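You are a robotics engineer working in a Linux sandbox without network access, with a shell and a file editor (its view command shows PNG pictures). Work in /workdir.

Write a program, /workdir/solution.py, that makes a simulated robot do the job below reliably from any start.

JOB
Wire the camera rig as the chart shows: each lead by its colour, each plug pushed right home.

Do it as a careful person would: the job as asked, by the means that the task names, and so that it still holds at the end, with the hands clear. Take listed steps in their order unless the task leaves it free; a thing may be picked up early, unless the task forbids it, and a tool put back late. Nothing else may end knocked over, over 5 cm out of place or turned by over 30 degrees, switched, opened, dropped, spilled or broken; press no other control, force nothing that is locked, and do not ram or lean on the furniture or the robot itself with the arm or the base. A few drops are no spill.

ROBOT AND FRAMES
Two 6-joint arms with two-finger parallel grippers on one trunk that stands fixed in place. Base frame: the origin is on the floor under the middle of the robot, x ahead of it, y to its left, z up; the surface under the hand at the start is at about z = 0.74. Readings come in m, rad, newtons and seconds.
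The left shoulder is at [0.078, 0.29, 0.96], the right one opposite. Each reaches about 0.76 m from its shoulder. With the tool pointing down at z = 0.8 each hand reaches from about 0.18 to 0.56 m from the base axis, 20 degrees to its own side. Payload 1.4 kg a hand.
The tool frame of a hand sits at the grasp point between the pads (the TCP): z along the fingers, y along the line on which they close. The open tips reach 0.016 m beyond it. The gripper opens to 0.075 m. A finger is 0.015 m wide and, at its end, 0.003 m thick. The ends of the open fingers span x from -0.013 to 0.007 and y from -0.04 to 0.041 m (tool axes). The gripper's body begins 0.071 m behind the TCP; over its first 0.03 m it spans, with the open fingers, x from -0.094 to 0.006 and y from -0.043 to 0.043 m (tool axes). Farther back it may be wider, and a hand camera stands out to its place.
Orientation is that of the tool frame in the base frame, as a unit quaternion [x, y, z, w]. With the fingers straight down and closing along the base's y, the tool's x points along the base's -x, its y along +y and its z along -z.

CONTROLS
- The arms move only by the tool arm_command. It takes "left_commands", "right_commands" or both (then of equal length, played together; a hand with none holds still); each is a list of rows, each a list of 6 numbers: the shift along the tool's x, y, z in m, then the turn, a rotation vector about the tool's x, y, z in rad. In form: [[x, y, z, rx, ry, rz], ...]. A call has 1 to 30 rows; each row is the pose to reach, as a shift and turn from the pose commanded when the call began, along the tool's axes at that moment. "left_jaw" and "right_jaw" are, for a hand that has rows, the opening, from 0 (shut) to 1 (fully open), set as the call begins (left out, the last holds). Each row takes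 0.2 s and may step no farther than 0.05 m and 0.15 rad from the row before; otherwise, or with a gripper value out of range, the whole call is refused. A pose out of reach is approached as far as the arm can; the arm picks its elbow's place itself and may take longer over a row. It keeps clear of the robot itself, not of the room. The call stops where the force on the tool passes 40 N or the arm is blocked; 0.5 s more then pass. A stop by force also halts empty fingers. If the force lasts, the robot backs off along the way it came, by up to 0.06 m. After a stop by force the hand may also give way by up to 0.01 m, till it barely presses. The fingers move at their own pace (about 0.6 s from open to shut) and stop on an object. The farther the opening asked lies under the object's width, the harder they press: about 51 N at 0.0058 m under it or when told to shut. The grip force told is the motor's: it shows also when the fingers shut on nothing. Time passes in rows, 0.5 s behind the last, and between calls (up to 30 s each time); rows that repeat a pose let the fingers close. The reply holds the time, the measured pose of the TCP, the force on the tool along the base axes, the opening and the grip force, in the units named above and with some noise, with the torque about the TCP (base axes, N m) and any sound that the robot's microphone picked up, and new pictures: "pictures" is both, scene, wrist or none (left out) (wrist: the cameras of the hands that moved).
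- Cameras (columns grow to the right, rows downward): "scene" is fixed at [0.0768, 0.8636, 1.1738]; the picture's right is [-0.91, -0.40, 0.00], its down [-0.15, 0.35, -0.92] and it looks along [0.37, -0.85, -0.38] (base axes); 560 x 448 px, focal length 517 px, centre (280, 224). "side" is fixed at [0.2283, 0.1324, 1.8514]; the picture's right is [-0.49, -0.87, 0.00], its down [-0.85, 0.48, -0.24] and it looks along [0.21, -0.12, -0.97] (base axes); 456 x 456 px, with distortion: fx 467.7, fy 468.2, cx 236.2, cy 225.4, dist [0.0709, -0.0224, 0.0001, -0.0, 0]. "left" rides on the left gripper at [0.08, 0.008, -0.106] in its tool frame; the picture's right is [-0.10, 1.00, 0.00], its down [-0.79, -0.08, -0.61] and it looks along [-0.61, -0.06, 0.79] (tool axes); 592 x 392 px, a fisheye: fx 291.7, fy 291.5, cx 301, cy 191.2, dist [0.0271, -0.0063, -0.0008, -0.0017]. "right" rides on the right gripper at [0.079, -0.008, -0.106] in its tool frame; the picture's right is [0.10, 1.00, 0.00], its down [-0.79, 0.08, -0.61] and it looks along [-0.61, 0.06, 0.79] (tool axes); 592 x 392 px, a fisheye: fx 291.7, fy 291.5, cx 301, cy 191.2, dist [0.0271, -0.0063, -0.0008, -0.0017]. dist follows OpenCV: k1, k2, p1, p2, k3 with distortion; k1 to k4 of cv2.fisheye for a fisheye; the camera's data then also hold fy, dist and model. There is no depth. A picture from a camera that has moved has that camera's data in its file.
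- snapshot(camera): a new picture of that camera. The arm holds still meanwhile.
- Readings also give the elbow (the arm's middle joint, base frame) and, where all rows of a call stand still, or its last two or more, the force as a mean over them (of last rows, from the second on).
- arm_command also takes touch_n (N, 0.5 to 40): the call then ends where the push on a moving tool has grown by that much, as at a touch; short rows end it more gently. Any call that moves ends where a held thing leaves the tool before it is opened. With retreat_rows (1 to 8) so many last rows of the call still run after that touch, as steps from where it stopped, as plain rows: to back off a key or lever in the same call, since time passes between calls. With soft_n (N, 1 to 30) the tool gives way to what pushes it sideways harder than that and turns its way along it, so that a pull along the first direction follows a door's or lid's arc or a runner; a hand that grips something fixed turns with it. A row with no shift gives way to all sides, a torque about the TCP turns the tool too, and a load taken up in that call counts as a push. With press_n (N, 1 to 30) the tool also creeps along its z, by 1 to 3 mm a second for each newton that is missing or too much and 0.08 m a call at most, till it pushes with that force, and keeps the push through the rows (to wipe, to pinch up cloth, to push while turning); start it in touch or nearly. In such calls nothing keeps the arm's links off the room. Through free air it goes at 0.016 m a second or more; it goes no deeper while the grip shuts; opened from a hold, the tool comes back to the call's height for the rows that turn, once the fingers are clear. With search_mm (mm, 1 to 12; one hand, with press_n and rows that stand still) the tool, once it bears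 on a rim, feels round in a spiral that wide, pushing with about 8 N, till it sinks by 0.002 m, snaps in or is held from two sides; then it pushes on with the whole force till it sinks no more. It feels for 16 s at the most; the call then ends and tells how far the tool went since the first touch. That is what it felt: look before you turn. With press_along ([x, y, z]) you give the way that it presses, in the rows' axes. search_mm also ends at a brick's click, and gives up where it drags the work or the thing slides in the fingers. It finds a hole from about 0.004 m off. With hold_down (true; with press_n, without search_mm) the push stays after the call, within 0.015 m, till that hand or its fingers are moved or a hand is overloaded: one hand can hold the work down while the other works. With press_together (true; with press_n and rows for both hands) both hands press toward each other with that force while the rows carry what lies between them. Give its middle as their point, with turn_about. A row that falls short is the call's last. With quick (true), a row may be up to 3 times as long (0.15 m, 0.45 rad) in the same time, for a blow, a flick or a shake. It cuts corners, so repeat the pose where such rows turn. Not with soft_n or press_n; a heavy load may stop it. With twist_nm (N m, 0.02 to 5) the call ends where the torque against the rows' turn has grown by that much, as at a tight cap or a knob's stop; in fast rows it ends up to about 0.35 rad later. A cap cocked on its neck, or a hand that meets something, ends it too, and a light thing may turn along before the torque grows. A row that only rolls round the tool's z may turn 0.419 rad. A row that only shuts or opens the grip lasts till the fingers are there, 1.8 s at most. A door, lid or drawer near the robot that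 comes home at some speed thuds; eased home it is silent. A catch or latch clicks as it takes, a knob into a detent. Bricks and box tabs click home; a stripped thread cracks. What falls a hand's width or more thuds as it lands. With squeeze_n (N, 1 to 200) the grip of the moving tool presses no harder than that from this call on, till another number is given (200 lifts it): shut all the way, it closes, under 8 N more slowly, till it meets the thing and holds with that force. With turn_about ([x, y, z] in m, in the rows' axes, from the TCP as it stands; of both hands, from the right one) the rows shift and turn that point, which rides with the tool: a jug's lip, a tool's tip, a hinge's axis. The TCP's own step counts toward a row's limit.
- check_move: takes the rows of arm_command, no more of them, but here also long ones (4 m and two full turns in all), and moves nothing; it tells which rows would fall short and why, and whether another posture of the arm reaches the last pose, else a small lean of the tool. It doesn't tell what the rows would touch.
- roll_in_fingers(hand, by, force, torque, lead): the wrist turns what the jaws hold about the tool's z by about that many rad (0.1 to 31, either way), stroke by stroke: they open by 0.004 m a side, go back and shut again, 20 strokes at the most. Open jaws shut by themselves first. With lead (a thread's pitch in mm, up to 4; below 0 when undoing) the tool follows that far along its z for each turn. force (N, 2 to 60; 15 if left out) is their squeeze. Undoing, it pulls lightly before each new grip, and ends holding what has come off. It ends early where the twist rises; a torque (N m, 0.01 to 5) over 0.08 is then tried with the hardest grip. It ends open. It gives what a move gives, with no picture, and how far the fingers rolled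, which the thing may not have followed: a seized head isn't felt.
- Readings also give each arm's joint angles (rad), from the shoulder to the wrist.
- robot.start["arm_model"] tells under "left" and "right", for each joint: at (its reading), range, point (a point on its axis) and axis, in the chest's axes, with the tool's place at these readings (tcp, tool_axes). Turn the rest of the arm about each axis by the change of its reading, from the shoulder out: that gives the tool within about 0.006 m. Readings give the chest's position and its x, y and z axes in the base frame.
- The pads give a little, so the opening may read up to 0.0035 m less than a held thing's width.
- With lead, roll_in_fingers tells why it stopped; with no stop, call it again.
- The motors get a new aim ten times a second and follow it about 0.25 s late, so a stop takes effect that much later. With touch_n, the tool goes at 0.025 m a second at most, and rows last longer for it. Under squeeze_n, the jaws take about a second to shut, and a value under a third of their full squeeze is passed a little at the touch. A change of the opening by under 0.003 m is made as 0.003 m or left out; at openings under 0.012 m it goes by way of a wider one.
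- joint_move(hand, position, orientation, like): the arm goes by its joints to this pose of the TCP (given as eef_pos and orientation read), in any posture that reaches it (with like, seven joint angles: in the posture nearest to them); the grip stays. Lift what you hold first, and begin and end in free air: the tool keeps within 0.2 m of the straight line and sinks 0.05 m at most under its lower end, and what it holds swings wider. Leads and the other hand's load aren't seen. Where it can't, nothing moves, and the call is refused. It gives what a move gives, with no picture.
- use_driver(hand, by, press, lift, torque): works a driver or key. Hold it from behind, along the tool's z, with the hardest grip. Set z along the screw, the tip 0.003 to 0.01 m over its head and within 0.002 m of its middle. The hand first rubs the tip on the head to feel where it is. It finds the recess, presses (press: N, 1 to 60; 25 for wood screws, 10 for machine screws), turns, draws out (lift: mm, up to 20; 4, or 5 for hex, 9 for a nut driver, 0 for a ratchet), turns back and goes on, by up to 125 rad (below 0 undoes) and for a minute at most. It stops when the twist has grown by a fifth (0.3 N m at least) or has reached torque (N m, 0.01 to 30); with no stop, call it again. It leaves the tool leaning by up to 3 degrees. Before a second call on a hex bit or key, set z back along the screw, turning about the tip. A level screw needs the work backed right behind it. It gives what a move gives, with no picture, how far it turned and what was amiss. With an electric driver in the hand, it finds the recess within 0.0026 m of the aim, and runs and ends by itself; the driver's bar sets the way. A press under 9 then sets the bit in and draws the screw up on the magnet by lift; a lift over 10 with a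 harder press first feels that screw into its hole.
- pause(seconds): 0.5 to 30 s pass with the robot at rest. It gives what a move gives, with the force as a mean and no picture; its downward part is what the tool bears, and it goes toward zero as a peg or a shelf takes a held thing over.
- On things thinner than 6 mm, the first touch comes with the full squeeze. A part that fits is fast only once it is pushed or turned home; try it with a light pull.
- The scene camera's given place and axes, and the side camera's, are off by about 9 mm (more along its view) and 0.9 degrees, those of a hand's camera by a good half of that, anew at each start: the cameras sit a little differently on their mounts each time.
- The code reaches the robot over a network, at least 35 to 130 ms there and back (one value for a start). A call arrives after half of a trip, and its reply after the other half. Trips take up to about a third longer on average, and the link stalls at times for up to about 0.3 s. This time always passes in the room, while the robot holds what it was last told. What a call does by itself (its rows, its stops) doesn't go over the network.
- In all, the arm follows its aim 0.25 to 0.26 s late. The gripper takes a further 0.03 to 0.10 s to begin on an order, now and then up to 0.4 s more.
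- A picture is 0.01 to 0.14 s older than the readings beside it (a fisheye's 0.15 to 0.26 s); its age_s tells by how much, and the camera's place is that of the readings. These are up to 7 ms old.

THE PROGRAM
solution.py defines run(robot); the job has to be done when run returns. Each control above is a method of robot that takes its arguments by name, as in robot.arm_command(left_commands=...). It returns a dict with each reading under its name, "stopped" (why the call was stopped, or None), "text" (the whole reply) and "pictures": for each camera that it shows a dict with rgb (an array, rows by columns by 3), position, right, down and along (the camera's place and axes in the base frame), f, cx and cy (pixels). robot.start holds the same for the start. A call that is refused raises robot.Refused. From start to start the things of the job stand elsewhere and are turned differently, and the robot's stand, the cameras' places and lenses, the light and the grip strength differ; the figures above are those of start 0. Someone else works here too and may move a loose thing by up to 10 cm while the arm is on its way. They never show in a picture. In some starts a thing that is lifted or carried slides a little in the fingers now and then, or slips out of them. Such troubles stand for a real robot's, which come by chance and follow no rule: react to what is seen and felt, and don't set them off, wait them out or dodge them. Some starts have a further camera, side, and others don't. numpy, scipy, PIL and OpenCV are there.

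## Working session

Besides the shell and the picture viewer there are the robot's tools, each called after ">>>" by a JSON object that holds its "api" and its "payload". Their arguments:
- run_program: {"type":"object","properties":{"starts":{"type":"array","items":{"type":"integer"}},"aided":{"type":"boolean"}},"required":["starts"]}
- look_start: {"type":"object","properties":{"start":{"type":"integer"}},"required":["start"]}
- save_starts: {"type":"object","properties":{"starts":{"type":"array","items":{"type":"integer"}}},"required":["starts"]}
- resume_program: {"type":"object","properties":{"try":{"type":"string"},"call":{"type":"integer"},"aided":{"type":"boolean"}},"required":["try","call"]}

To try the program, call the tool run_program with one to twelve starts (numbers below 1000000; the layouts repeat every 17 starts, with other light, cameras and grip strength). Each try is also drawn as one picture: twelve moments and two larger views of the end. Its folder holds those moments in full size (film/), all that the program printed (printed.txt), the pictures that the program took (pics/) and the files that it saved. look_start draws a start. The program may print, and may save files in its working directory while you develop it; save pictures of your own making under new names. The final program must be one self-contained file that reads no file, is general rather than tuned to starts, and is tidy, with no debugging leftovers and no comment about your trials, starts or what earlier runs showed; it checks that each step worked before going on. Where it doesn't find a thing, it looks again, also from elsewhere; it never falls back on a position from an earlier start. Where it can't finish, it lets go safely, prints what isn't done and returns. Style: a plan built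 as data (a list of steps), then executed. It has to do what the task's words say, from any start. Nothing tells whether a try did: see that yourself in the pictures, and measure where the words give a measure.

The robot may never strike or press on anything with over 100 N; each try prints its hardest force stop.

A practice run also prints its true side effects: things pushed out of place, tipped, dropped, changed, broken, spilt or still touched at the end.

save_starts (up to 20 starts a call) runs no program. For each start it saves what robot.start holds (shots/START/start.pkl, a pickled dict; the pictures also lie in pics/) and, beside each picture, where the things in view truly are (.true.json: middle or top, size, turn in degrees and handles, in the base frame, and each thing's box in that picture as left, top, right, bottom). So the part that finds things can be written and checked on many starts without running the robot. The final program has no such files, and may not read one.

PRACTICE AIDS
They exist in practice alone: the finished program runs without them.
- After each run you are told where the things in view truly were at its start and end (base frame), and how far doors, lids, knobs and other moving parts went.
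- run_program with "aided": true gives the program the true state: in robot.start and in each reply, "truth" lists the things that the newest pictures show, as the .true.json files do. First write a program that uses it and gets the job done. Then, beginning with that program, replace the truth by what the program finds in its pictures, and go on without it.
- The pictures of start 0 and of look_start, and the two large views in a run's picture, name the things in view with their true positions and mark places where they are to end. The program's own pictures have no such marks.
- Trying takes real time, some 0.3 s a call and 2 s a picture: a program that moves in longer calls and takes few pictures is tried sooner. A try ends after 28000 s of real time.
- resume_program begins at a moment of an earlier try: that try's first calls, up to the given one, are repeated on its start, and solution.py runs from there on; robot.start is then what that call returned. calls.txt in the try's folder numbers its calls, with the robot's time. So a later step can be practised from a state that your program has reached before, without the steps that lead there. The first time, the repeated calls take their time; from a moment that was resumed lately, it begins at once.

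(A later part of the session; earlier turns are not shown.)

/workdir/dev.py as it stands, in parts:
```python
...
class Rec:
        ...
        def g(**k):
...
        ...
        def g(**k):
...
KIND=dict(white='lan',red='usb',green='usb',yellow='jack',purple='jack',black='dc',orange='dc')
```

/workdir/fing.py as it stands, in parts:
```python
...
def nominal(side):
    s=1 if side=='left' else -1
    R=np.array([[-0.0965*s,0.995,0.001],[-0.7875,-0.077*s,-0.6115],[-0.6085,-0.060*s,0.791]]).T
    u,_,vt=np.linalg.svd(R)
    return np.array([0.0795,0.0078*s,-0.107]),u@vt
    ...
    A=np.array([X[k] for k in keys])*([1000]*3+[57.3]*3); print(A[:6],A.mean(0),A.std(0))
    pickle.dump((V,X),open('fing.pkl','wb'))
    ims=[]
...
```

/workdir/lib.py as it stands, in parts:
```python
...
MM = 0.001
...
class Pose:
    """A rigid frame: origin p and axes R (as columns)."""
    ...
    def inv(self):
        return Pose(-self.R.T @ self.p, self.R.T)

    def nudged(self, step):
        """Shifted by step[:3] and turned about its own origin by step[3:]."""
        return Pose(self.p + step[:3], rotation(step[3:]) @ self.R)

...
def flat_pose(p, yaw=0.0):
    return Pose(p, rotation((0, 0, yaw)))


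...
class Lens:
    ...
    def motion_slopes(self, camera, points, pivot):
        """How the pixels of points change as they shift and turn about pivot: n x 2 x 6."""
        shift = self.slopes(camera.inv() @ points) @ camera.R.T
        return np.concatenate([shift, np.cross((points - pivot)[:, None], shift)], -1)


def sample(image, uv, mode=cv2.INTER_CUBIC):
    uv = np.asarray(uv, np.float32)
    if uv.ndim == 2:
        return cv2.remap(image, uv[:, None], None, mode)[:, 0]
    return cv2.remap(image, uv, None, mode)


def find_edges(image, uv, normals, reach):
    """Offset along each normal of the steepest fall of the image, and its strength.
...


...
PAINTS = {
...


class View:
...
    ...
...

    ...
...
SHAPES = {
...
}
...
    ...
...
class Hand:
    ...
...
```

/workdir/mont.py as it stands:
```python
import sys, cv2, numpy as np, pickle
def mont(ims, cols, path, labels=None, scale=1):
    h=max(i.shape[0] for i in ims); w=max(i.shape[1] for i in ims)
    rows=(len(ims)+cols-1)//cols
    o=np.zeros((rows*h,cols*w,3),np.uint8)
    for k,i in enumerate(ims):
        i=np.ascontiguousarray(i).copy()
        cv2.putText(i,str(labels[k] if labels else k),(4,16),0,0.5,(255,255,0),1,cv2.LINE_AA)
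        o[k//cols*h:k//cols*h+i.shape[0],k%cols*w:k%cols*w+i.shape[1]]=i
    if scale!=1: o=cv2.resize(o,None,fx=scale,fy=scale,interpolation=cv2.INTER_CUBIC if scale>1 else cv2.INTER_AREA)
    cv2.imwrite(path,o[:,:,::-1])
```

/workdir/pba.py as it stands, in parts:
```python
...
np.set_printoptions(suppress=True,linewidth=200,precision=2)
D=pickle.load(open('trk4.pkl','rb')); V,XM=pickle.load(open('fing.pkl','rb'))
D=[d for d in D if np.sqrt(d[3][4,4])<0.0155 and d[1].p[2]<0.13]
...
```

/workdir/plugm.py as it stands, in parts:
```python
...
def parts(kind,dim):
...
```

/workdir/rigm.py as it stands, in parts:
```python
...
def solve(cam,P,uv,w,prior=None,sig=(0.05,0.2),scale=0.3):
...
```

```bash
            for turn in range(12):
                miss = view.project(points, camera) - seen
                slopes = -view.lens.motion_slopes(camera, points, camera.p)
                tolerance = 2 * max(noise, reach * 0.6 ** turn)
                w = weights / (1 + (miss ** 2).sum(1) / tolerance ** 2) ** 2 / noise ** 2
                covariance = np.linalg.inv(np.einsum("n,nik,nil->kl", w, slopes, slopes) + prior)
                pull = np.einsum("n,nik,ni->k", w, slopes, miss) + prior @ camera.minus(expected)
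                camera = camera.nudged(-covariance @ pull)
            agreeing = int((np.linalg.norm(view.project(points, camera) - seen, axis=1) < 0.6).sum())
        return camera, covariance, agreeing

    def guesses(self, view, camera):
        """Likely poses of the rig in the frame of camera, found by the devices' titles."""
        step, found = 3 * self.CELL, []
        drawing = cv2.GaussianBlur(self.drawing, (0, 0), 2.4)[::3, ::3]
        ys, zs = np.arange(0.7, -0.7, -step * MM), np.arange(0.88, 0.69, -step * MM)
        for x, yaw in itertools.product(np.arange(0.44, 0.70, 0.015), (0.0, -0.15, 0.15)):
            wall = flat_pose((x, camera.p[1], 0), yaw)
            grid = np.stack(np.broadcast_arrays(0.0, ys[None], zs[:, None]), -1)
            flat = sample(view.gray, view.project(wall @ grid, camera))
            for y, _, width, _, _ in DEVICES.values():
                u, a = round((self.LEFT - y) / step), int((width / 2 + 5) / step)
                scores = cv2.matchTemplate(flat, drawing[12:42, u - a:u + a + 1], cv2.TM_CCOEFF_NORMED)
                _, score, _, (column, row) = cv2.minMaxLoc(scores)
                origin = (0, ys[column + a] - y * MM, zs[row] - (self.TOP - 12 * step) * MM)
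                found.append((score, wall @ Pose(origin)))
        return [pose for _, pose in sorted(found, key=lambda item: -item[0])[:8]]


# --------------------------------------------------------------- the fingers

# Outline of a finger as the hand camera sees it: x, distance from the pad, z (tool axes).
FINGER = MM * np.array([[6.5, 21.5, -46.3], [6.3, 7.5, -12.3], [6.2, 2.6, 15.7], [5.5, 0.1, 15.0],
                        [-4.4, 0.0, 14.5], [-17.6, 0.1, 0.7], [-40.3, 1.6, -24.8]])
FINGER_ROOT = MM * np.array([[-90, 0, -70], [6, 32, -62], [-20, 36, -70]])
PALM = MM * np.array(list(itertools.product((-94, -45, 6), (-62, 0, 62), (-68, -130))), float)


def finger_points(points, width, side):
    return (points + [0, width / 2, 0]) * [1, side, 1]


def finger_outline(width):
    """Points on both fingers' outlines and the outlines' directions there."""
    points, directions = [], []
    for side in (1, -1):
        corners = finger_points(FINGER, width, side)
        for a, b, n in zip(corners[:-1], corners[1:], (8, 8, 1, 3, 4, 8)):
            points += [a + (b - a) * (i + 1) / (n + 1) for i in range(n)]
            directions += [side * (b - a) / np.linalg.norm(b - a)] * n
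    return np.array(points), np.array(directions)


def fit_mount(shots, nominal):
    """The camera's true pose in the tool frame, from the fingers in (picture, opening) pairs."""
    mount, prior = nominal, np.diag(1 / np.repeat([5 * MM, 0.008], 3) ** 2)
    for reach in (18, 14, 10, 6, 4, 3, 2, 2):
        normal, pull = prior.copy(), prior @ mount.minus(nominal)
        for picture, width in shots:
            lens, (points, directions) = Lens(picture), finger_outline(width)
            uv = lens.pixels(mount.inv() @ points)
            along = lens.pixels(mount.inv() @ (points + 1e-4 * directions)) - uv
            inward = along[:, ::-1] * [1, -1] / np.linalg.norm(along, axis=1)[:, None]
            offset, strength = find_edges(picture["rgb"][..., 2].astype(np.float32), uv, inward, reach)
            slopes = -np.einsum("ni,nik->nk", inward, lens.motion_slopes(mount, points, mount.p))
            w = (strength > 3) / (1 + (offset / (0.02 * reach ** 2 + 0.1 * reach)) ** 2) / 0.2 ** 2
            normal += slopes.T @ (w[:, None] * slopes)
            pull -= slopes.T @ (w * offset)
        mount = mount.nudged(-np.linalg.solve(normal, pull))
    return mount, float(((strength > 3) & (abs(offset) < 0.6)).mean())


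# ------------------------------------------------------------------ pictures

TABLE_RGB = np.array([63.0, 90.0, 110.0])
# colour of a lead: its RGB where the table reads TABLE_RGB, and a mix of RGB that brings it out
PAINTS = {
    "white": ((164, 162, 147), (1.0, 0.0, 0.0)),
    "red": ((138, 46, 37), (1.0, -1.0, 0.0)),
    "green": ((48, 102, 57), (-0.5, 1.0, -0.6)),
    "yellow": ((148, 122, 29), (0.5, 0.5, -0.8)),
    "purple": ((70, 47, 88), (0.6, -1.0, 0.45)),
    "black": ((40, 42, 41), (0.0, -0.3, -0.5)),
    "orange": ((170, 93, 38), (0.9, 0.0, -0.6)),
}
COLOURS = list(PAINTS)


def table_colour(rgb):
    """The median colour of the bluish table top in a picture, or None."""
    soft = cv2.GaussianBlur(rgb.astype(np.float32) + 1, (0, 0), 1.5)[::3, ::3]
    red, blue = np.log(soft[..., 0] / soft[..., 1]), np.log(soft[..., 2] / soft[..., 1])
    table = (abs(red + 0.36) < 0.17) & (abs(blue - 0.21) < 0.14) & (soft[..., 1] > 35)
    return np.median(soft[table], 0) if table.sum() > 1500 else None


class View:
    """A hand camera's picture, balanced on the table's colour, with the gripper masked out."""

    def __init__(self, picture, mount, width, table):
        self.lens, self.camera, self.sighted = Lens(picture), None, False
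        self.rgb = picture["rgb"].astype(np.float32) * np.float32(TABLE_RGB / table)
        self.gray = cv2.cvtColor(self.rgb, cv2.COLOR_RGB2GRAY)
        rows, columns = self.gray.shape
        self.free = np.zeros((rows, columns), np.uint8)
        cv2.circle(self.free, tuple(int(c) for c in self.lens.centre), 305, 1, -1)
        self.free[[0, -1]] = self.free[:, [0, -1]] = 0
        for points in [PALM] + [finger_points(np.vstack([FINGER, FINGER_ROOT]), width, s) for s in (1, -1)]:
            if points is PALM:
                corners = cv2.convexHull(self.project(points, mount).astype(np.float32))[:, 0]
            else:
                corners = self.project(points[[0, 1, 2, 3, 4, 5, 6, 7, 9, 8]], mount)
            cv2.fillPoly(self.free, [corners.round().astype(np.int32)], 0)
        self.free = cv2.erode(self.free, np.ones((5, 5), np.uint8))
        self._paint = None

    def project(self, points, camera=None):
        return self.lens.pixels((camera or self.camera).inv() @ points)

    @property
    def paint(self):
        """For each pixel the index of the lead colour that it shows; len(COLOURS) for the table."""
        if self._paint is None:
            soft = cv2.GaussianBlur(self.rgb, (0, 0), 0.7) + 1
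            samples = np.array([PAINTS[c][0] for c in COLOURS] + [TABLE_RGB], np.float32)
            samples /= np.linalg.norm(samples, axis=1)[:, None]
            paint = (soft @ samples.T).argmax(2).astype(np.uint8)
            white, black = COLOURS.index("white"), COLOURS.index("black")
            neutral = (paint == white) | (paint == black)
            paint[neutral] = np.where(soft[..., 1][neutral] > 75, white, black)
            self._paint = paint
        return self._paint


# ----------------------------------------------------------------- the plugs

# body length, width, height, rounding; boot length and end diameters; nose length, width, height (mm)
SHAPES = {
    "lan": (30, 17, 14, 1.5, 13, 9, 5, 13, 11.7, 8),
    "usb": (28, 17, 12, 1.5, 12, 9, 5, 12, 12, 4.5),
    "jack": (31.5, 13, 13, 1, 13, 8.7, 4.9, 13.5, 3.5, 3.5),
    "dc": (31.5, 13, 13, 1, 13, 8.7, 4.9, 9, 5.5, 5.5),
}


def ring(x, diameter, n=28):
    a = np.arange(n) * 2 * np.pi / n
    return np.c_[np.full(n, x), diameter / 2 * np.cos(a), diameter / 2 * np.sin(a)]


class Shape:
    """A kind of plug as three convex parts; its origin is the shoulder, x runs along the nose."""

    def __init__(self, kind, size=None):
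        length, width, height, r, boot, d0, d1, nose, nose_w, nose_h = np.array(size or SHAPES[kind]) * MM
        self.kind, self.round = kind, kind in ("jack", "dc")
        self.length, self.width, self.height, self.nose, self.boot = length, width, height, nose, boot
        signs = np.array(list(itertools.product((-1, 1), repeat=3)))
        if self.round:
            profile = ((0, 2), (0.3, 0.6), (1, 0))
            body = np.vstack([ring(x, width - cut * r) for inset, cut in profile
                              for x in (-inset * r, inset * r - length)])
            tip = np.vstack([ring(0, nose_w, 16), ring(nose, nose_w, 16)])
        else:
            bulges = np.array(list(itertools.product((0.0, 1.0), repeat=3))[1:])
            corner = np.array([length, width, height]) / 2 - r + r * bulges / np.linalg.norm(bulges, axis=1)[:, None]
            body = (signs[:, None] * corner).reshape(-1, 3) - [length / 2, 0, 0]
            tip = signs * np.array([nose, nose_w, nose_h]) / 2 + [nose / 2, 0, 0]
        self.parts = [body, np.vstack([ring(-length, d0), ring(-length - boot, d1)]), tip]

    def lying(self, x, y, yaw):
        return flat_pose((x, y, TABLE_Z + self.height / 2), yaw)

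    def outline(self, view, pose, step=1.5):
        """Part numbers, points and outward normals along the silhouette."""
        hulls = []
        for part in self.parts:
            uv = view.project(pose @ part)
            order = cv2.convexHull(uv.astype(np.float32), returnPoints=False)[:, 0]
            corners = uv[order]
            sides = np.roll(corners, -1, 0) - corners
            lengths = np.linalg.norm(sides, axis=1) + 1e-9
            normals = sides[:, ::-1] * [1, -1] / lengths[:, None]
            normals *= np.sign(((corners - corners.mean(0)) * normals).sum())
            hulls.append((part[order], corners, sides, lengths, normals))
        found = []
        for k, (points, corners, sides, lengths, normals) in enumerate(hulls):
            run = np.r_[0, np.cumsum(lengths)]
            at = np.arange(step / 2, run[-1], step)
            i = np.searchsorted(run, at) - 1
            share = ((at - run[i]) / lengths[i])[:, None]
            uv, ahead = corners[i] + share * sides[i], np.roll(points, -1, 0)
            keep = np.ones(len(at), bool) if k != 1 else points[i, 0] != ahead[i, 0]
            for m, other in enumerate(hulls):
                if m != k and (k, m) != (0, 2):
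                    keep &= ((uv[:, None] - other[1]) * other[4]).sum(2).max(1) > 1.0
            local = points[i] + share * (ahead[i] - points[i])
            found.append(np.c_[np.full(len(at), k), local, normals[i]][keep])
        found = np.vstack(found)
        return found[:, 0].astype(int), pose @ found[:, 1:4], found[:, 4:]

    def fit(self, view, colour, expected, spread, reaches=(6, 4, 3, 2, 1.5, 1.5), start=None, nose=True):
        """The plug's pose, its covariance and the share of its outline that agrees."""
        pose, prior = start or expected, np.linalg.inv(spread)
        covariance, agreeing = spread, 0.0
        contrast = view.rgb @ np.float32(PAINTS[colour][1])
        for reach in reaches:
            part, points, normals = self.outline(view, pose)
            uv = view.project(points)
            use = (sample(view.free, uv, cv2.INTER_NEAREST) > 0) if len(uv) else np.zeros(0, bool)
            use &= (part < 2) | (nose and reach <= 2)
            if use.sum() < 15:
                return expected, spread, 0.0
            part, points, normals, uv = part[use], points[use], normals[use], uv[use]
            offset, strength = find_edges(contrast, uv, normals, reach)
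            if (part == 2).any():
                offset[part == 2], strength[part == 2] = find_edges(view.rgb, uv[part == 2], normals[part == 2], reach)
            slopes = np.einsum("ni,nik->nk", normals, view.lens.motion_slopes(view.camera, points, pose.p))
            step, trust = np.zeros(6), np.clip((strength - 2) / 6, 0, 1)
            for tolerance in (reach, reach / 2, max(0.4, reach / 4)):
                w = trust / (1 + ((offset - slopes @ step) / tolerance) ** 2) ** 2 / 0.6 ** 2
                covariance = np.linalg.inv(slopes.T @ (w[:, None] * slopes) + prior)
                step = covariance @ (slopes.T @ (w * offset) - prior @ pose.minus(expected))
            pose = pose.nudged(step)
            agreeing = float(((abs(offset - slopes @ step) < 0.8) & (strength > 2.5))[part < 2].mean())
        return pose, covariance, agreeing


def find_plugs(view, colour, shape, region):
    """Plugs of a colour that lie on the table within region (x0, x1, y0, y1): (score, pose) pairs."""
    level, mine = TABLE_Z + shape.height / 2, COLOURS.index(colour)
    xs, ys = np.arange(region[0] - 0.04, region[1] + 0.04, MM), np.arange(region[2] - 0.04, region[3] + 0.04, MM)
    grid = np.stack(np.broadcast_arrays(xs[None], ys[:, None], level), -1)
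    uv = view.project(grid)
    paint, free = sample(view.paint, uv, cv2.INTER_NEAREST), sample(view.free, uv, cv2.INTER_NEAREST) > 0
    free &= grid[..., 0] < -0.004
    own, table = free & (paint == mine), free & (paint == len(COLOURS))
    inside = (own - 1.0 * table - 0.15 * (free & ~own & ~table)).astype(np.float32)
    outside = own.astype(np.float32)
    mass = cv2.GaussianBlur(outside, (0, 0), 5.0)
    mass[:40] = mass[-40:] = mass[:, :40] = mass[:, -40:] = 0
    found = []
    for _ in range(5):
        _, peak, _, (i, j) = cv2.minMaxLoc(mass)
        if peak < 0.42:
            break
        best = None
        for yaw in np.arange(-180, 180, 10) * DEG:
            middle = flat_pose((0, 0, 0), yaw) @ Pose((shape.length / 2, 0, 0))
            masks = np.zeros((3, 101, 101), np.uint8)
            for mask, part in zip(masks, shape.parts):
                rays = (middle @ part) + (xs[i], ys[j], level) - view.camera.p
                shadow = view.camera.p + rays * ((level - view.camera.p[2]) / rays[:, 2:])
                corners = ((shadow[:, :2] - (xs[i], ys[j])) / MM + 50) * 16
                cv2.fillConvexPoly(mask, cv2.convexHull(corners.astype(np.int32)), 1, shift=4)
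            plug = masks[0] | masks[1]
            rim = cv2.dilate(plug, np.ones((9, 9), np.uint8)) - plug
            core = cv2.erode(masks[0], np.ones((2, 2), np.uint8)) + 2.0 * (masks[1] & ~masks[0])
            windows = [cv2.getRectSubPix(layer, (121, 121), (i, j)) for layer in (inside, outside)]
            scores = (cv2.matchTemplate(windows[0], core.astype(np.float32), cv2.TM_CCORR)
                      - cv2.matchTemplate(windows[1], rim.astype(np.float32), cv2.TM_CCORR)) / core.sum()
            _, score, _, (u, v) = cv2.minMaxLoc(scores)
            if best is None or score > best[0]:
                best = score, middle.shifted(xs[i] + (u - 10) * MM, ys[j] + (v - 10) * MM, level), plug, u, v
        score, pose, plug, u, v = best
        cv2.circle(mass, (i, j), 9, 0, -1)
        if score > 0.35:
            found.append((score, pose))
            rows, columns = np.nonzero(cv2.dilate(plug, np.ones((7, 7), np.uint8)))
            mass[np.clip(rows + j + v - 60, 0, len(ys) - 1), np.clip(columns + i + u - 60, 0, len(xs) - 1)] = 0
    return sorted(found, key=lambda item: -item[0])


# ------------------------------------------------------------------ the arms

JOINTS = [0, 1, 3, 4, 5, 6]


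class Chain:
    """An arm's kinematics in the base frame."""

    def __init__(self, start, side):
        model = start["arm_model"][side]
        chest = Pose(start["chest position"], np.array(start["chest axes"], float).T)
        self.rest = np.array(model["at"])[JOINTS]
        self.limits = np.array(model["range"])[JOINTS]
        self.points = chest @ np.array(model["point"])[JOINTS]
        axes = np.array(model["axis"])[JOINTS] @ chest.R.T
        self.axes = axes / np.linalg.norm(axes, axis=1)[:, None]
        tool = chest @ Pose(model["tcp"], np.array(model["tool_axes"]).T)
        self.tool = Pose(tool.p, Rotation.from_matrix(tool.R).as_matrix())

    def forward(self, q):
        """The tool's pose and its Jacobian."""
        link, points, axes = Pose(), [], []
        for axis, point, angle in zip(self.axes, self.points, q - self.rest):
            points.append(link @ point)
            axes.append(link.R @ axis)
            turn = rotation(axis * angle)
            link = link @ Pose(point - turn @ point, turn)
        tool = link @ self.tool
        return tool, np.vstack([np.cross(axes, tool.p - np.array(points)).T, np.transpose(axes)])

    def inverse(self, pose, q):
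        """Joint angles near q that come as close to pose as the arm can."""
        for _ in range(30):
            tool, slopes = self.forward(q)
            miss = pose.minus(tool)
            if abs(miss).max() < 1e-6:
                break
            step = np.linalg.solve(slopes.T @ slopes + 1e-5 * np.eye(6), slopes.T @ miss)
            q = np.clip(q + step * min(1, 0.3 / abs(step).max()), *self.limits.T)
        return q


class Hand:
    """One arm with its camera.

    The joints' readings are off by a steady bias and by play that changes as they move;
    a Kalman filter estimates both, and the base's pose in the rig's frame, from pictures.
    """

    PLAY = np.array([4.0, 2.0, 2.0, 3.0, 3.0, 3.0]) * 1e-3

    def __init__(self, robot, side, front):
        self.robot, self.side, self.front = robot, side, front
        self.sign = 1 if side == "left" else -1
        self.chain = Chain(robot.start, side)
        self.q = self.chain.rest
        self.state = np.zeros(12)
        self.spread = np.diag(np.r_[np.full(6, 0.035), self.PLAY, 0.03, 0.03, 0.02, 0.003, 0.003, 0.06] ** 2)
        self.base = Pose()
        self.sag = np.array([0.0, 1.5, 4.5, -4.0, -1.0, -0.5]) * 1e-3
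        self.drag = np.array([4.0, 14.5, 9.0, 8.0, 6.0, 5.5]) * 1e-3
        self.read(robot.start)
        self.commanded = self.chain.forward(self.q)[0]
        picture = robot.start["pictures"][side]
        axes = Rotation.from_matrix(np.array([picture[k] for k in ("right", "down", "along")]).T)
        self.mount = self.commanded.inv() @ Pose(picture["position"], axes.as_matrix())
        self.table = TABLE_RGB

    def read(self, reply):
        self.reply = reply
        reading = Pose(reply[self.side + "_eef_pos"], Rotation.from_quat(reply[self.side + "_orientation"]).as_matrix())
        q = self.chain.inverse(reading, np.array(reply[self.side + "_joint angles"])[JOINTS])
        kept = np.r_[np.ones(6), np.exp(-abs(q - self.q) / 0.02 - 0.05), np.ones(6)]
        self.state = self.state * kept[:12]
        self.spread = self.spread * np.outer(kept, kept)
        self.spread[6:12, 6:12] += np.diag(self.PLAY ** 2 * (1 - kept[6:12] ** 2))
        self.spread[:6, :6] += np.eye(6) * 1e-5 * np.linalg.norm(q - self.q)
        self.q = q
        self.width = reply[self.side + "_gripper_width"]
        self.force = self.base.R @ reply.get(self.side + "_mean force", reply[self.side + "_contact_force"])

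    @property
    def bias(self):
        return self.state[:6] + self.state[6:]

    @property
    def tool(self):
        """Where the fingers truly are, in the rig's frame."""
        return self.base @ self.chain.forward(self.q + self.bias)[0]

    def joints_for(self, pose, near=None):
        """Joint readings at which the fingers are at pose."""
        return self.chain.inverse(self.base.inv() @ pose, (self.q if near is None else near) + self.bias) - self.bias

    def _camera_model(self):
        """The camera's expected pose, and how it changes with the filter's state."""
        tool, slopes = self.chain.forward(self.q + self.bias)
        camera = tool @ self.mount
        slopes[:3] -= skew(camera.p - tool.p) @ slopes[3:]
        slopes = np.vstack([self.base.R @ slopes[:3], self.base.R @ slopes[3:]])
        camera = self.base @ camera
        by_base = np.eye(6)
        by_base[:3, 3:] = -skew(camera.p - self.base.p)
        return camera, np.hstack([slopes, slopes, by_base])

    def view(self, picture):
        table = table_colour(picture["rgb"])
        self.table = self.table if table is None else table
        view = View(picture, self.mount, self.width, self.table)
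        view.camera = self.tool @ self.mount
        return view

    def sight(self, view, least=6):
        """Corrects the filter by the rig's lettering in view; tells whether enough of it was found."""
        expected, slopes = self._camera_model()
        spread = slopes @ self.spread @ slopes.T
        camera, covariance, view.patches = self.front.track(view, expected, spread)
        view.sighted = view.patches >= least
        if view.sighted:
            gain = self.spread @ slopes.T @ np.linalg.inv(spread)
            for _ in range(3):
                step = gain @ camera.minus(self._camera_model()[0])
                self.state, self.base = self.state + step[:12], self.base.nudged(step[12:])
            self.spread = self.spread - gain @ (spread - covariance) @ gain.T
        view.camera = self.tool @ self.mount
        return view.sighted

    def find_rig(self, view):
        """Looks for the rig anywhere in view; tells whether it was found."""
        loose, best = np.diag(np.repeat([0.03, 0.05], 3) ** 2), (0, None)
        for rig in self.front.guesses(view, view.camera):
            camera, _, patches = self.front.track(view, rig.inv() @ view.camera, loose, (8, 8, 4, 2))
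            best = max(best, (patches, camera), key=lambda item: item[0])
        if best[0] < 16:
            return False
        self.base = Pose(best[1].p - view.camera.p)
        _, slopes = self._camera_model()
        gain = self.spread @ slopes.T @ np.linalg.inv(slopes @ self.spread @ slopes.T)
        for _ in range(5):
            step = gain @ best[1].minus(self._camera_model()[0])
            self.state, self.base = self.state + step[:12], self.base.nudged(step[12:])
        return self.sight(view)

    def send(self, aims, jaw=None, look=False, **options):
        """Plays joint aims as rows; gives the view at their end if look is set."""
        poses = [self.chain.forward(aim)[0] for aim in aims]
        while poses:
            part, poses = poses[:30], poses[30:]
            steps = [self.commanded.inv() @ pose for pose in part]
            call = {self.side + "_commands": [step.minus(Pose()).tolist() for step in steps], **options}
            if jaw is not None:
                call[self.side + "_jaw"] = float(np.clip(jaw / 0.075, 0, 1))
            if look and not poses:
                call["pictures"] = "wrist"
            reply = self.robot.arm_command(**call)
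            self.commanded = part[-1]
            self.read(reply)
            if reply["stopped"]:
                break
        return self.view(reply["pictures"][self.side]) if look and not poses else None

    def move(self, *waypoints, speed=0.035, hold=2, **options):
        """Goes in straight lines through poses, leading each joint by its friction."""
        aims, q, last, q0 = [], self.q, self.tool, self.q
        way = np.zeros(6)
        for pose in waypoints:
            span = pose.minus(last)
            n = int(np.ceil(max(np.linalg.norm(span[:3]) / speed, np.linalg.norm(span[3:]) / 0.1, 1)))
            for i in range(1, n + 1):
                q, before = self.joints_for(last.nudged(span * i / n), q), q
                way = np.clip((q - before) / 5e-4, -1, 1)
                aims.append(q - self.sag + way * self.drag)
            last = pose
        view = self.send(aims + aims[-1:] * hold, **options)
        self.last_move = (q0, q, aims[-1], self.q, way)
        return view
E
cat > dev.py <<'E'
import pickle, time, numpy as np, sys
import lib
from lib import *
np.set_printoptions(suppress=True,linewidth=200,precision=2)
class Rec:
    """records calls"""
    def __init__(s,robot):
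        s.r=robot; s.start=robot.start; s.Refused=robot.Refused; s.log=[]
    def __getattr__(s,n):
        f=getattr(s.r,n)
        def g(**k):
            r=f(**k); s.log.append((n,k,r)); return r
        return g
    def save(s,extra=None): pickle.dump((s.start,s.log,extra),open('log.pkl','wb'))
class Replay:
    class Refused(Exception): pass
    def __init__(s,path):
        s.start,s.log,s.extra=pickle.load(open(path,'rb')); s.i=0
    def __getattr__(s,n):
        def g(**k):
            if s.i>=len(s.log): raise EOFError
            m,_,r=s.log[s.i]; assert m==n,(m,n); s.i+=1; return r
        return g
def show(view,plugs=(),scale=2,crop=None,front=None,mask=False,rot=True):
    im=np.clip(view.rgb*1.25,0,255).astype(np.uint8)
    if mask: im[view.free==0]//=2
    im=cv2.resize(im,None,fx=scale,fy=scale,interpolation=cv2.INTER_CUBIC)
    def dots(uv,c,r=0):
        for u in (uv+.5)*scale-.5:
            if np.isfinite(u).all() and abs(u).max()<1e4: cv2.circle(im,(round(u[0]),round(u[1])),r,c,-1)
    for shape,pose in plugs: dots(view.project(shape.outline(view,pose)[1]),(0,255,255))
    if front is not None: dots(view.project(front.points),(255,0,0),1)
    if crop is not None:
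        x0,y0,x1,y1=[int(c*scale) for c in crop]; im=im[max(y0,0):y1,max(x0,0):x1]
    return np.ascontiguousarray(np.rot90(im,2)) if rot else im
def pp(P): return np.r_[P.p*1000,np.degrees(Rotation.from_matrix(P.R).as_rotvec())]
def dd(d): return np.r_[d[:3]*1000,np.degrees(d[3:])]
KIND=dict(white='lan',red='usb',green='usb',yellow='jack',purple='jack',black='dc',orange='dc')
E
cat > t1.py <<'E'
from dev import *
from mont import mont
st,log=pickle.load(open('runs/004_start0/log.pkl','rb'))
class R: start=st
t=time.time(); F=Front(); print('front',time.time()-t)
H={n:Hand(R,n,F) for n in('left','right')}
for n,h in H.items():
    shots=[(st['pictures'][n],0.075)]+[(r['pictures'][n],r[n+'_gripper_width']) for m,p,_,r in log if m==n and r.get('pictures')][:3]
    for k in (1,2,4):
        m,q=fit_mount(shots[:k],h.mount); print(n,k,dd(m.minus(h.mount)),q)
    h.mount=m; h.found=False
ims=[];V=[]
for i,(n,p,_,r) in enumerate(log):
    if n=='snap': continue
    h=H[n]; h.read(r)
    if not r.get('pictures') or i<16: continue
    v=h.view(r['pictures'][n]); t=time.time(); pre=v.camera
    if not h.found: h.found=h.find_rig(v)
    else: h.sight(v)
    print(i,n,h.found,getattr(v,'patches',0),dd(v.camera.minus(pre)),np.degrees(h.state[:6]),round(time.time()-t,2))
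    if not h.found: continue
    pl=[]
    for c in COLOURS:
        s=Shape(KIND[c]); y=h.tool.p[1]
        for sc,pose in find_plugs(v,c,s,(-0.2,0,y-.12,y+.12)):
            f,cov,ag=s.fit(v,c,pose,np.diag([.004,.004,.0003,.005,.005,.2])**2)
            pl.append((s,f)); V.append((i,c,sc,ag,f,v))
    ims.append(show(v,pl,1,front=F,mask=True))
for c in COLOURS:
    for i,c2,sc,ag,f,v in sorted([x for x in V if x[1]==c],key=lambda x:x[4].p[1]): print(c,i,round(sc,2),round(ag,2),pp(f)[[0,1,2,5]])
pickle.dump(V,open('V.pkl','wb'))
mont(ims[::2][:15],3,'v/a.png')
E
python t1.py
```

```text
front 0.4269692897796631
left 1 [-4.09 -5.41 -0.11  0.09 -0.05 -0.43] 0.90625
left 2 [-4.14 -5.55 -0.19  0.04 -0.01 -0.46] 0.96875
left 4 [-4.14 -5.67 -0.23  0.    0.02 -0.5 ] 0.90625
right 1 [  4.28  -6.82 -11.67  -0.16  -0.14   0.69] 1.0
right 2 [  4.19  -6.66 -11.77  -0.11  -0.08   0.72] 0.984375
right 4 [  4.31  -6.22 -11.91  -0.02  -0.08   0.85] 0.9375
16 right False 0 [0. 0. 0. 0. 0. 0.] [0. 0. 0. 0. 0. 0.] 1.06
17 right False 0 [0. 0. 0. 0. 0. 0.] [0. 0. 0. 0. 0. 0.] 1.17
19 left False 0 [0. 0. 0. 0. 0. 0.] [0. 0. 0. 0. 0. 0.] 1.08
20 left False 0 [0. 0. 0. 0. 0. 0.] [0. 0. 0. 0. 0. 0.] 1.32
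21 left False 0 [0. 0. 0. 0. 0. 0.] [0. 0. 0. 0. 0. 0.] 1.17
22 left False 0 [0. 0. 0. 0. 0. 0.] [0. 0. 0. 0. 0. 0.] 1.23
23 left False 0 [0. 0. 0. 0. 0. 0.] [0. 0. 0. 0. 0. 0.] 1.07
24 left False 0 [0. 0. 0. 0. 0. 0.] [0. 0. 0. 0. 0. 0.] 1.26
25 left False 0 [0. 0. 0. 0. 0. 0.] [0. 0. 0. 0. 0. 0.] 1.02
26 left False 0 [0. 0. 0. 0. 0. 0.] [0. 0. 0. 0. 0. 0.] 1.21
27 left False 0 [0. 0. 0. 0. 0. 0.] [0. 0. 0. 0. 0. 0.] 0.97
28 left False 0 [0. 0. 0. 0. 0. 0.] [0. 0. 0. 0. 0. 0.] 1.21
29 left False 0 [0. 0. 0. 0. 0. 0.] [0. 0. 0. 0. 0. 0.] 1.15
30 left False 0 [0. 0. 0. 0. 0. 0.] [0. 0. 0. 0. 0. 0.] 1.22
31 left False 0 [0. 0. 0. 0. 0. 0.] [0. 0. 0. 0. 0. 0.] 1.12
32 left False 0 [0. 0. 0. 0. 0. 0.] [0. 0. 0. 0. 0. 0.] 1.03
33 left False 0 [0. 0. 0. 0. 0. 0.] [0. 0. 0. 0. 0. 0.] 1.08
34 left False 0 [0. 0. 0. 0. 0. 0.] [0. 0. 0. 0. 0. 0.] 1.18
36 right False 0 [0. 0. 0. 0. 0. 0.] [0. 0. 0. 0. 0. 0.] 1.07
37 right True 33 [-536.31   -9.45 -786.75   -0.29    1.35    0.33] [-0.02  0.38  0.4   0.53 -0.43  0.02] 1.69
38 right True 7 [-0.18  0.98  2.09  0.13  0.1   0.02] [ 0.07 -0.19  0.22  1.33 -0.49  0.29] 0.03
39 right True 21 [-0.51  0.95  0.77  0.54 -0.27 -0.33] [-0.16 -0.55 -0.19  1.72 -0.84 -0.31] 0.04
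40 right True 12 [-1.45  2.73  1.91  0.91  0.19  0.1 ] [-0.21 -1.    0.64  1.48 -1.52 -0.47] 0.04
41 right True 7 [-0.01  0.79 -0.51  0.27  0.08  0.  ] [-0.13 -1.19  0.76  1.6  -1.63 -0.26] 0.04
42 right True 9 [-0.41  0.33  0.46  0.16 -0.14 -0.23] [-0.19 -1.42  0.83  1.65 -1.73 -0.29] 0.04
43 right True 5 [0. 0. 0. 0. 0. 0.] [-0.19 -1.42  0.83  1.65 -1.73 -0.29] 0.03
44 right True 7 [-0.47  1.04  1.61  0.89  0.23  0.14] [-0.19 -1.22  0.64  1.95 -2.34 -0.29] 0.03
45 right True 19 [-0.5   0.47 -0.66  0.27 -0.   -0.21] [-0.27 -1.29  0.77  1.89 -2.45 -0.14] 0.04
46 right True 8 [-0.05 -0.72  0.62 -0.02 -0.14 -0.16] [-0.37 -1.41  0.74  1.93 -2.44 -0.14] 0.04
47 right True 13 [ 0.18  0.06 -0.08  0.17 -0.25  0.13] [-0.39 -1.5   0.7   1.88 -2.56 -0.28] 0.04
yellow 38 0.47 1.0 [-43.94 -21.8  -35.52   2.78]
yellow 37 0.88 0.99 [-43.96 -21.39 -35.4    0.4 ]
yellow 39 0.82 0.98 [-40.62  28.56 -35.55   1.2 ]
purple 43 0.55 0.74 [ -86.4  -125.29  -35.53  -23.66]
purple 41 0.82 0.64 [ -85.92 -122.57  -35.53  -21.22]
purple 40 0.8 0.79 [ -85.03 -121.84  -35.6   -21.87]
purple 38 0.75 0.77 [ -84.15 -121.64  -35.71  -22.04]
purple 37 0.76 0.88 [ -84.82 -121.06  -35.75  -22.95]
purple 39 0.76 0.79 [ -83.99 -120.94  -35.61  -22.53]
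purple 38 0.8 0.81 [-63.78 -76.06 -35.59 -16.81]
purple 37 0.82 0.82 [-64.19 -75.33 -35.59 -16.67]
purple 39 0.85 0.91 [-63.89 -75.22 -35.57 -16.99]
black 47 0.54 0.62 [-125.34 -274.49  -35.55  -18.2 ]
black 46 0.41 0.91 [-129.33 -273.96  -35.7   -16.18]
black 43 0.63 0.84 [-132.02 -273.53  -35.6   -18.3 ]
black 42 0.55 0.86 [-130.33 -272.48  -35.82  -16.65]
black 41 0.62 0.77 [-131.38 -271.44  -35.73  -16.86]
black 40 0.52 0.92 [-130.33 -271.18  -35.66  -18.08]
black 45 0.41 0.51 [-165.83 -262.96  -35.48  163.4 ]
black 43 0.48 0.87 [-117.1  -226.32  -35.68  -17.49]
black 47 0.4 0.81 [-112.1  -225.75  -35.53  -15.84]
black 41 0.48 0.67 [-116.77 -225.42  -35.66  -17.5 ]
black 42 0.42 0.98 [-115.39 -225.29  -35.71  -16.01]
black 40 0.62 0.74 [-115.59 -224.72  -35.63  -18.34]
black 39 0.49 0.79 [-115.25 -223.21  -35.62  -18.79]
black 37 0.42 0.57 [-116.42 -221.04  -35.56  -18.54]
black 45 0.38 0.44 [-150.66 -216.16  -35.57  164.22]
orange 44 0.54 0.99 [ -58.55 -373.06  -35.47   -9.02]
orange 46 0.87 0.98 [ -58.63 -372.81  -35.58   -7.49]
orange 47 0.65 0.99 [ -59.16 -372.69  -35.55   -8.06]
orange 45 0.9 0.97 [ -59.19 -372.6   -35.45   -8.2 ]
orange 42 0.83 1.0 [ -58.97 -372.47  -35.44   -8.31]
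orange 41 0.78 0.86 [ -91.29 -366.99  -35.43  170.67]
orange 40 0.86 0.98 [ -50.41 -324.22  -35.52   -8.83]
orange 44 0.92 1.0 [ -51.6  -323.41  -35.48   -8.27]
orange 47 0.9 0.98 [ -51.64 -323.26  -35.57   -7.84]
orange 42 0.9 1.0 [ -51.51 -323.17  -35.5    -7.88]
orange 45 0.89 0.95 [ -51.8  -323.08  -35.5    -7.49]
orange 46 0.84 0.92 [ -51.5  -323.02  -35.65   -6.91]
orange 41 0.53 0.97 [ -52.95 -322.85  -35.48   -8.49]
```

```bash
cd /workdir; python - <<'E'
from dev import *
from mont import mont
V=pickle.load(open('V.pkl','rb'))
vs={i:v for i,c,sc,ag,f,v in V}
pal=np.array([(255,255,255),(255,0,0),(0,200,0),(255,255,0),(160,0,200),(0,0,0),(255,128,0),(80,120,200)],np.uint8)
ims=[]
for i in (37,41,45):
    v=vs[i]; ims+=[show(v,[(Shape(KIND[c]),f) for j,c,sc,ag,f,_ in V if j==i],1,mask=True),np.rot90(pal[v.paint],2)]
mont(ims,2,'v/a.png',scale=1.3)
E
```

```text
(no output)
```

View /workdir/v/a.png

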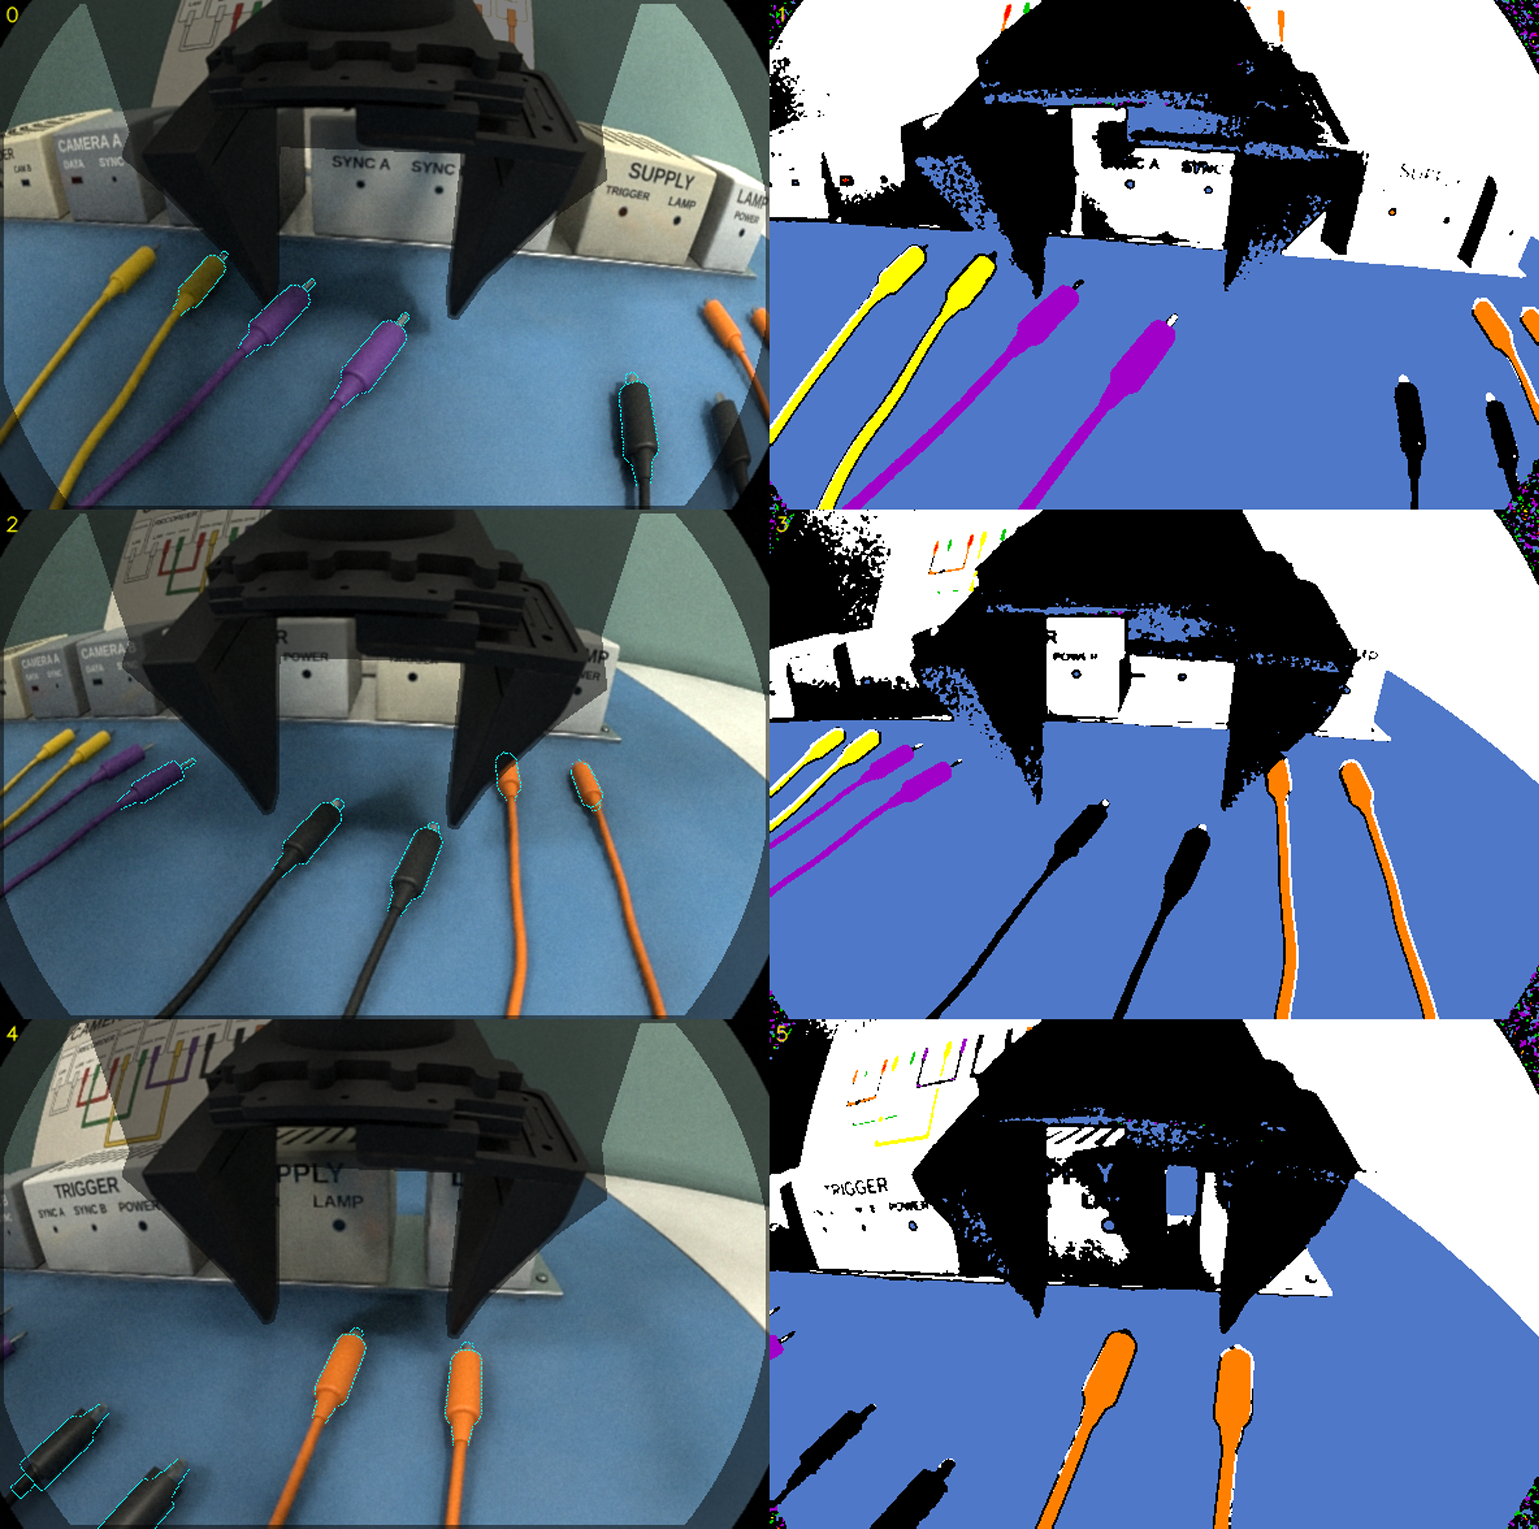

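```bash
cd /workdir; python - <<'E'
s=open('lib.py').read()
s=s.replace("FINGER_ROOT = MM * np.array([[-90, 0, -70], [6, 32, -62], [-20, 36, -70]])","FINGER_ROOT = MM * np.array([[-90, 0, -70], [6, 10, -68]])")
s=s.replace("(-62, 0, 62), (-68, -130)","(-46, 0, 46), (-69, -110)")
s=s.replace("for c in self.lens.centre), 305, 1, -1)","for c in self.lens.centre), 320, 1, -1)")
s=s.replace("""        for points in [PALM] + [finger_points(np.vstack([FINGER, FINGER_ROOT]), width, s) for s in (1, -1)]:
            if points is PALM:
                corners = cv2.convexHull(self.project(points, mount).astype(np.float32))[:, 0]
            else:
                corners = self.project(points[[0, 1, 2, 3, 4, 5, 6, 7, 9, 8]], mount)
            cv2.fillPoly""","""        palm = cv2.convexHull(self.project(PALM, mount).astype(np.float32))[:, 0]
        finger = np.vstack([FINGER, FINGER_ROOT])
        for corners in [palm] + [self.project(finger_points(finger, width, side), mount) for side in (1, -1)]:
            cv2.fillPoly""")
s=s.replace("""            self._paint = paint
""","""            block = np.ones((3, 3), np.uint8)
            core = cv2.morphologyEx(np.uint8(paint == black), cv2.MORPH_OPEN, block[:2, :2])
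            paint[(cv2.dilate(core, block) > 0) & (paint == len(COLOURS)) & (soft[..., 1] < 75)] = black
            self._paint = paint
""")
open('lib.py','w').write(s)
E
cat > pba2.py <<'E'
from dev import *
import fing
from mont import mont
D=pickle.load(open('trk4.pkl','rb')); _,XM=pickle.load(open('fing.pkl','rb'))
D=[d for d in D if np.sqrt(d[3][4,4])<0.0155 and d[1].p[2]<0.13]
VS=[]
for n,c,w,cov in D:
    m=Pose(*fing.nominal(n)).nudged(XM[n]); v=View(c.pic,m,w,table_colour(c.rgb)); v.camera=Pose(c.p,c.R); v.cam0=v.camera; v.cov=cov; VS.append(v)
PL=[]
for col in COLOURS:
    s=Shape(KIND[col]); C=[]
    for v in VS:
        y=v.camera.p[1]
        C+=[(sc,p) for sc,p in find_plugs(v,col,s,(-0.2,0,y-.08,y+.08)) if abs(p.yaw)<1]
    C.sort(key=lambda x:-x[0]); a=C[0]; b=[c for c in C if np.linalg.norm(c[1].p-a[1].p)>.03][0]
    for sc,p in (a,b): print(col,sc,pp(p)); PL.append([col,np.r_[p.p,p.yaw]])
kinds=list(SHAPES); dims=np.array([SHAPES[k] for k in kinds],float); dims0=dims.copy()
X=np.array([p for c,p in PL]); CX=np.zeros((len(VS),6)); N=56+40+6*len(VS)
for it,reach in enumerate((6,6,5,4,4,3,3,2,2,1.5,1.5,1.5,1.5)):
    H=np.zeros((N,N)); g=np.zeros(N); es=[]; SH=[]
    for k,v in enumerate(VS):
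        v.camera=v.cam0.nudged(CX[k])
        for j,(col,_) in enumerate(PL):
            ki=kinds.index(KIND[col]); dist=np.linalg.norm(X[j,:3]-v.camera.p)
            if dist>0.22: continue
            s=Shape(KIND[col],list(dims[ki])); pose=flat_pose(X[j,:3],X[j,3])
            part,P,n=s.outline(v,pose); uv=v.project(P); ok=sample(v.free,uv,cv2.INTER_NEAREST)>0
            if it<4: ok&=part<2
            if ok.sum()<40: continue
            part,P,n,uv=part[ok],P[ok],n[ok],uv[ok]
            off,st=find_edges(v.rgb@np.float32(PAINTS[col][1]),uv,n,reach); o2,s2=find_edges(v.rgb,uv,n,reach)
            off=np.where(part==2,o2,off); st=np.where(part==2,s2,st)
            Jp=np.einsum('ni,nik->nk',n,v.lens.motion_slopes(v.camera,P,pose.p)); Jc=-np.einsum('ni,nik->nk',n,v.lens.motion_slopes(v.camera,P,v.camera.p))
            L=pose.inv()@P; Jd=[]
            # interpolate vertex motion by the two nearest collinear vertices
            for q in range(10):
                d=dims[ki].copy(); d[q]+=1e-3; s2_=Shape(KIND[col],list(d)); dv=np.zeros_like(L)
                for m in range(3):
                    if (part==m).any():
                        A=s.parts[m]; B=(s2_.parts[m]-A)/1e-3; l=L[part==m]
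                        i0=np.linalg.norm(l[:,None]-A,axis=2).argmin(1); u=l-A[i0]; e=A[None]-A[i0][:,None]
                        le=np.linalg.norm(e,axis=2)+1e-12; i1=((e*u[:,None]).sum(2)/le).argmax(1); r=np.arange(len(l)); f=(np.linalg.norm(u,axis=1)/le[r,i1]).clip(0,1)[:,None]
                        dv[part==m]=B[i0]*(1-f)+B[i1]*f
                Jd.append((Jp[:,:3]*(dv@pose.R.T)).sum(1))
            J=np.c_[Jp[:,[0,1,2,5]],np.array(Jd).T,Jc]
            w=np.clip((st-3)/8,0,1)/(1+(off/max(.35,reach/3))**2)**2/0.5**2
            idx=np.r_[4*j:4*j+4,56+10*ki:66+10*ki,96+6*k:102+6*k]
            H[np.ix_(idx,idx)]+=J.T@(w[:,None]*J); g[idx]-=J.T@(w*off); es.append(abs(off[st>4])); SH.append((dist,j,k,s,pose,uv.mean(0)))
        I=np.linalg.inv(v.cov)*4; sl=slice(96+6*k,102+6*k); H[sl,sl]+=I; g[sl]+=I@CX[k]
    pw=1/(0.01 if it<2 else 1.5)**2
    H[56:96,56:96]+=np.eye(40)*pw; g[56:96]+=pw*(dims-dims0).ravel(); H[:56,:56]+=np.eye(56)*1e3
    dx=-np.linalg.solve(H,g); X+=dx[:56].reshape(-1,4); dims+=dx[56:96].reshape(4,10); CX+=dx[96:].reshape(-1,6)
    print(it,np.median(np.concatenate(es)))
print(dims); print(np.c_[X[:,:3]*1000,np.degrees(X[:,3])]); print(CX.mean(0)*1000,CX.std(0)*1000)
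ims=[]
for j in range(0,14,2):
    for dist,j_,k,s,pose,u in sorted([s for s in SH if s[1] in (j,j+1)],key=lambda s:s[0])[:3]:
        ims.append(show(VS[k],[(s,pose)],3,crop=(u[0]-45,max(0,u[1]-45),u[0]+45,u[1]+45)))
mont(ims,6,'v/a.png')
E
python pba2.py
```

```text
white 0.9219318043101917 [-53.9  440.51 -35.     0.     0.   -20.  ]
white 0.917711028662484 [-68.9  392.37 -35.     0.     0.   -20.  ]
red 0.9333561309396404 [-82.21 297.16 -36.     0.     0.    10.  ]
red 0.8850502512562815 [-73.21 247.88 -36.     0.     0.    10.  ]
green 0.9105392156862745 [-135.21  183.02  -36.      0.      0.    -10.  ]
green 0.874731887121942 [-145.21  133.92  -36.      0.      0.    -10.  ]
yellow 0.9136627552121185 [-40.25  28.62 -35.5    0.     0.     0.  ]
yellow 0.8809077458010627 [-42.25 -20.   -35.5    0.     0.     0.  ]
purple 0.8856923264723557 [-63.2  -76.39 -35.5    0.     0.   -20.  ]
purple 0.7821939586645469 [ -86.2  -118.42  -35.5     0.      0.    -20.  ]
black 0.8099838969404187 [-129.2  -272.73  -35.5     0.      0.    -20.  ]
black 0.784978193883799 [-114.2  -224.73  -35.5     0.      0.    -20.  ]
orange 0.9326747905881934 [ -51.49 -324.39  -35.5     0.      0.    -10.  ]
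orange 0.9247670617903242 [ -58.49 -373.72  -35.5     0.      0.    -10.  ]
0 0.9240075387060642
1 0.30159527249634266
2 0.2572453888133168
3 0.16981778293848038
4 0.18696900457143784
5 0.17183531820774078
6 0.16486849635839462
7 0.16188524663448334
8 0.15887727215886116
9 0.15552091225981712
10 0.15513050183653831
11 0.15298718214035034
12 0.15160946547985077
[[32.22 17.14 13.87  2.03 13.02  8.45  4.79 11.14 11.88  7.99]
 [31.77 16.75 12.04  1.87 11.94  8.25  4.93 10.9  11.75  4.93]
 [31.54 12.78 13.    0.35 13.27  8.69  4.7  13.23  2.13  3.5 ]
 [31.19 12.67 13.    0.05 13.17  8.42  5.05  8.    5.07  5.5 ]]
[[ -54.16  441.63  -34.39  -17.62]
 [ -69.32  394.04  -34.63  -17.68]
 [ -81.82  297.21  -35.66    9.69]
 [ -72.85  248.    -35.64    9.68]
 [-134.81  182.9   -36.49   -7.5 ]
 [-144.18  133.14  -36.56  -11.43]
 [ -40.75   28.74  -34.92   -0.38]
 [ -44.    -20.89  -34.97   -1.24]
 [ -64.06  -74.84  -35.14  -18.35]
 [ -84.44 -120.83  -35.23  -23.34]
 [-130.09 -271.71  -35.4   -17.31]
 [-115.16 -223.96  -35.33  -17.24]
 [ -52.59 -323.16  -34.52   -7.85]
 [ -59.43 -372.71  -34.7    -8.  ]]
[ 0.35  0.01  0.94 -0.    5.1  -0.07] [0.49 0.31 0.93 0.51 4.63 1.62]
```

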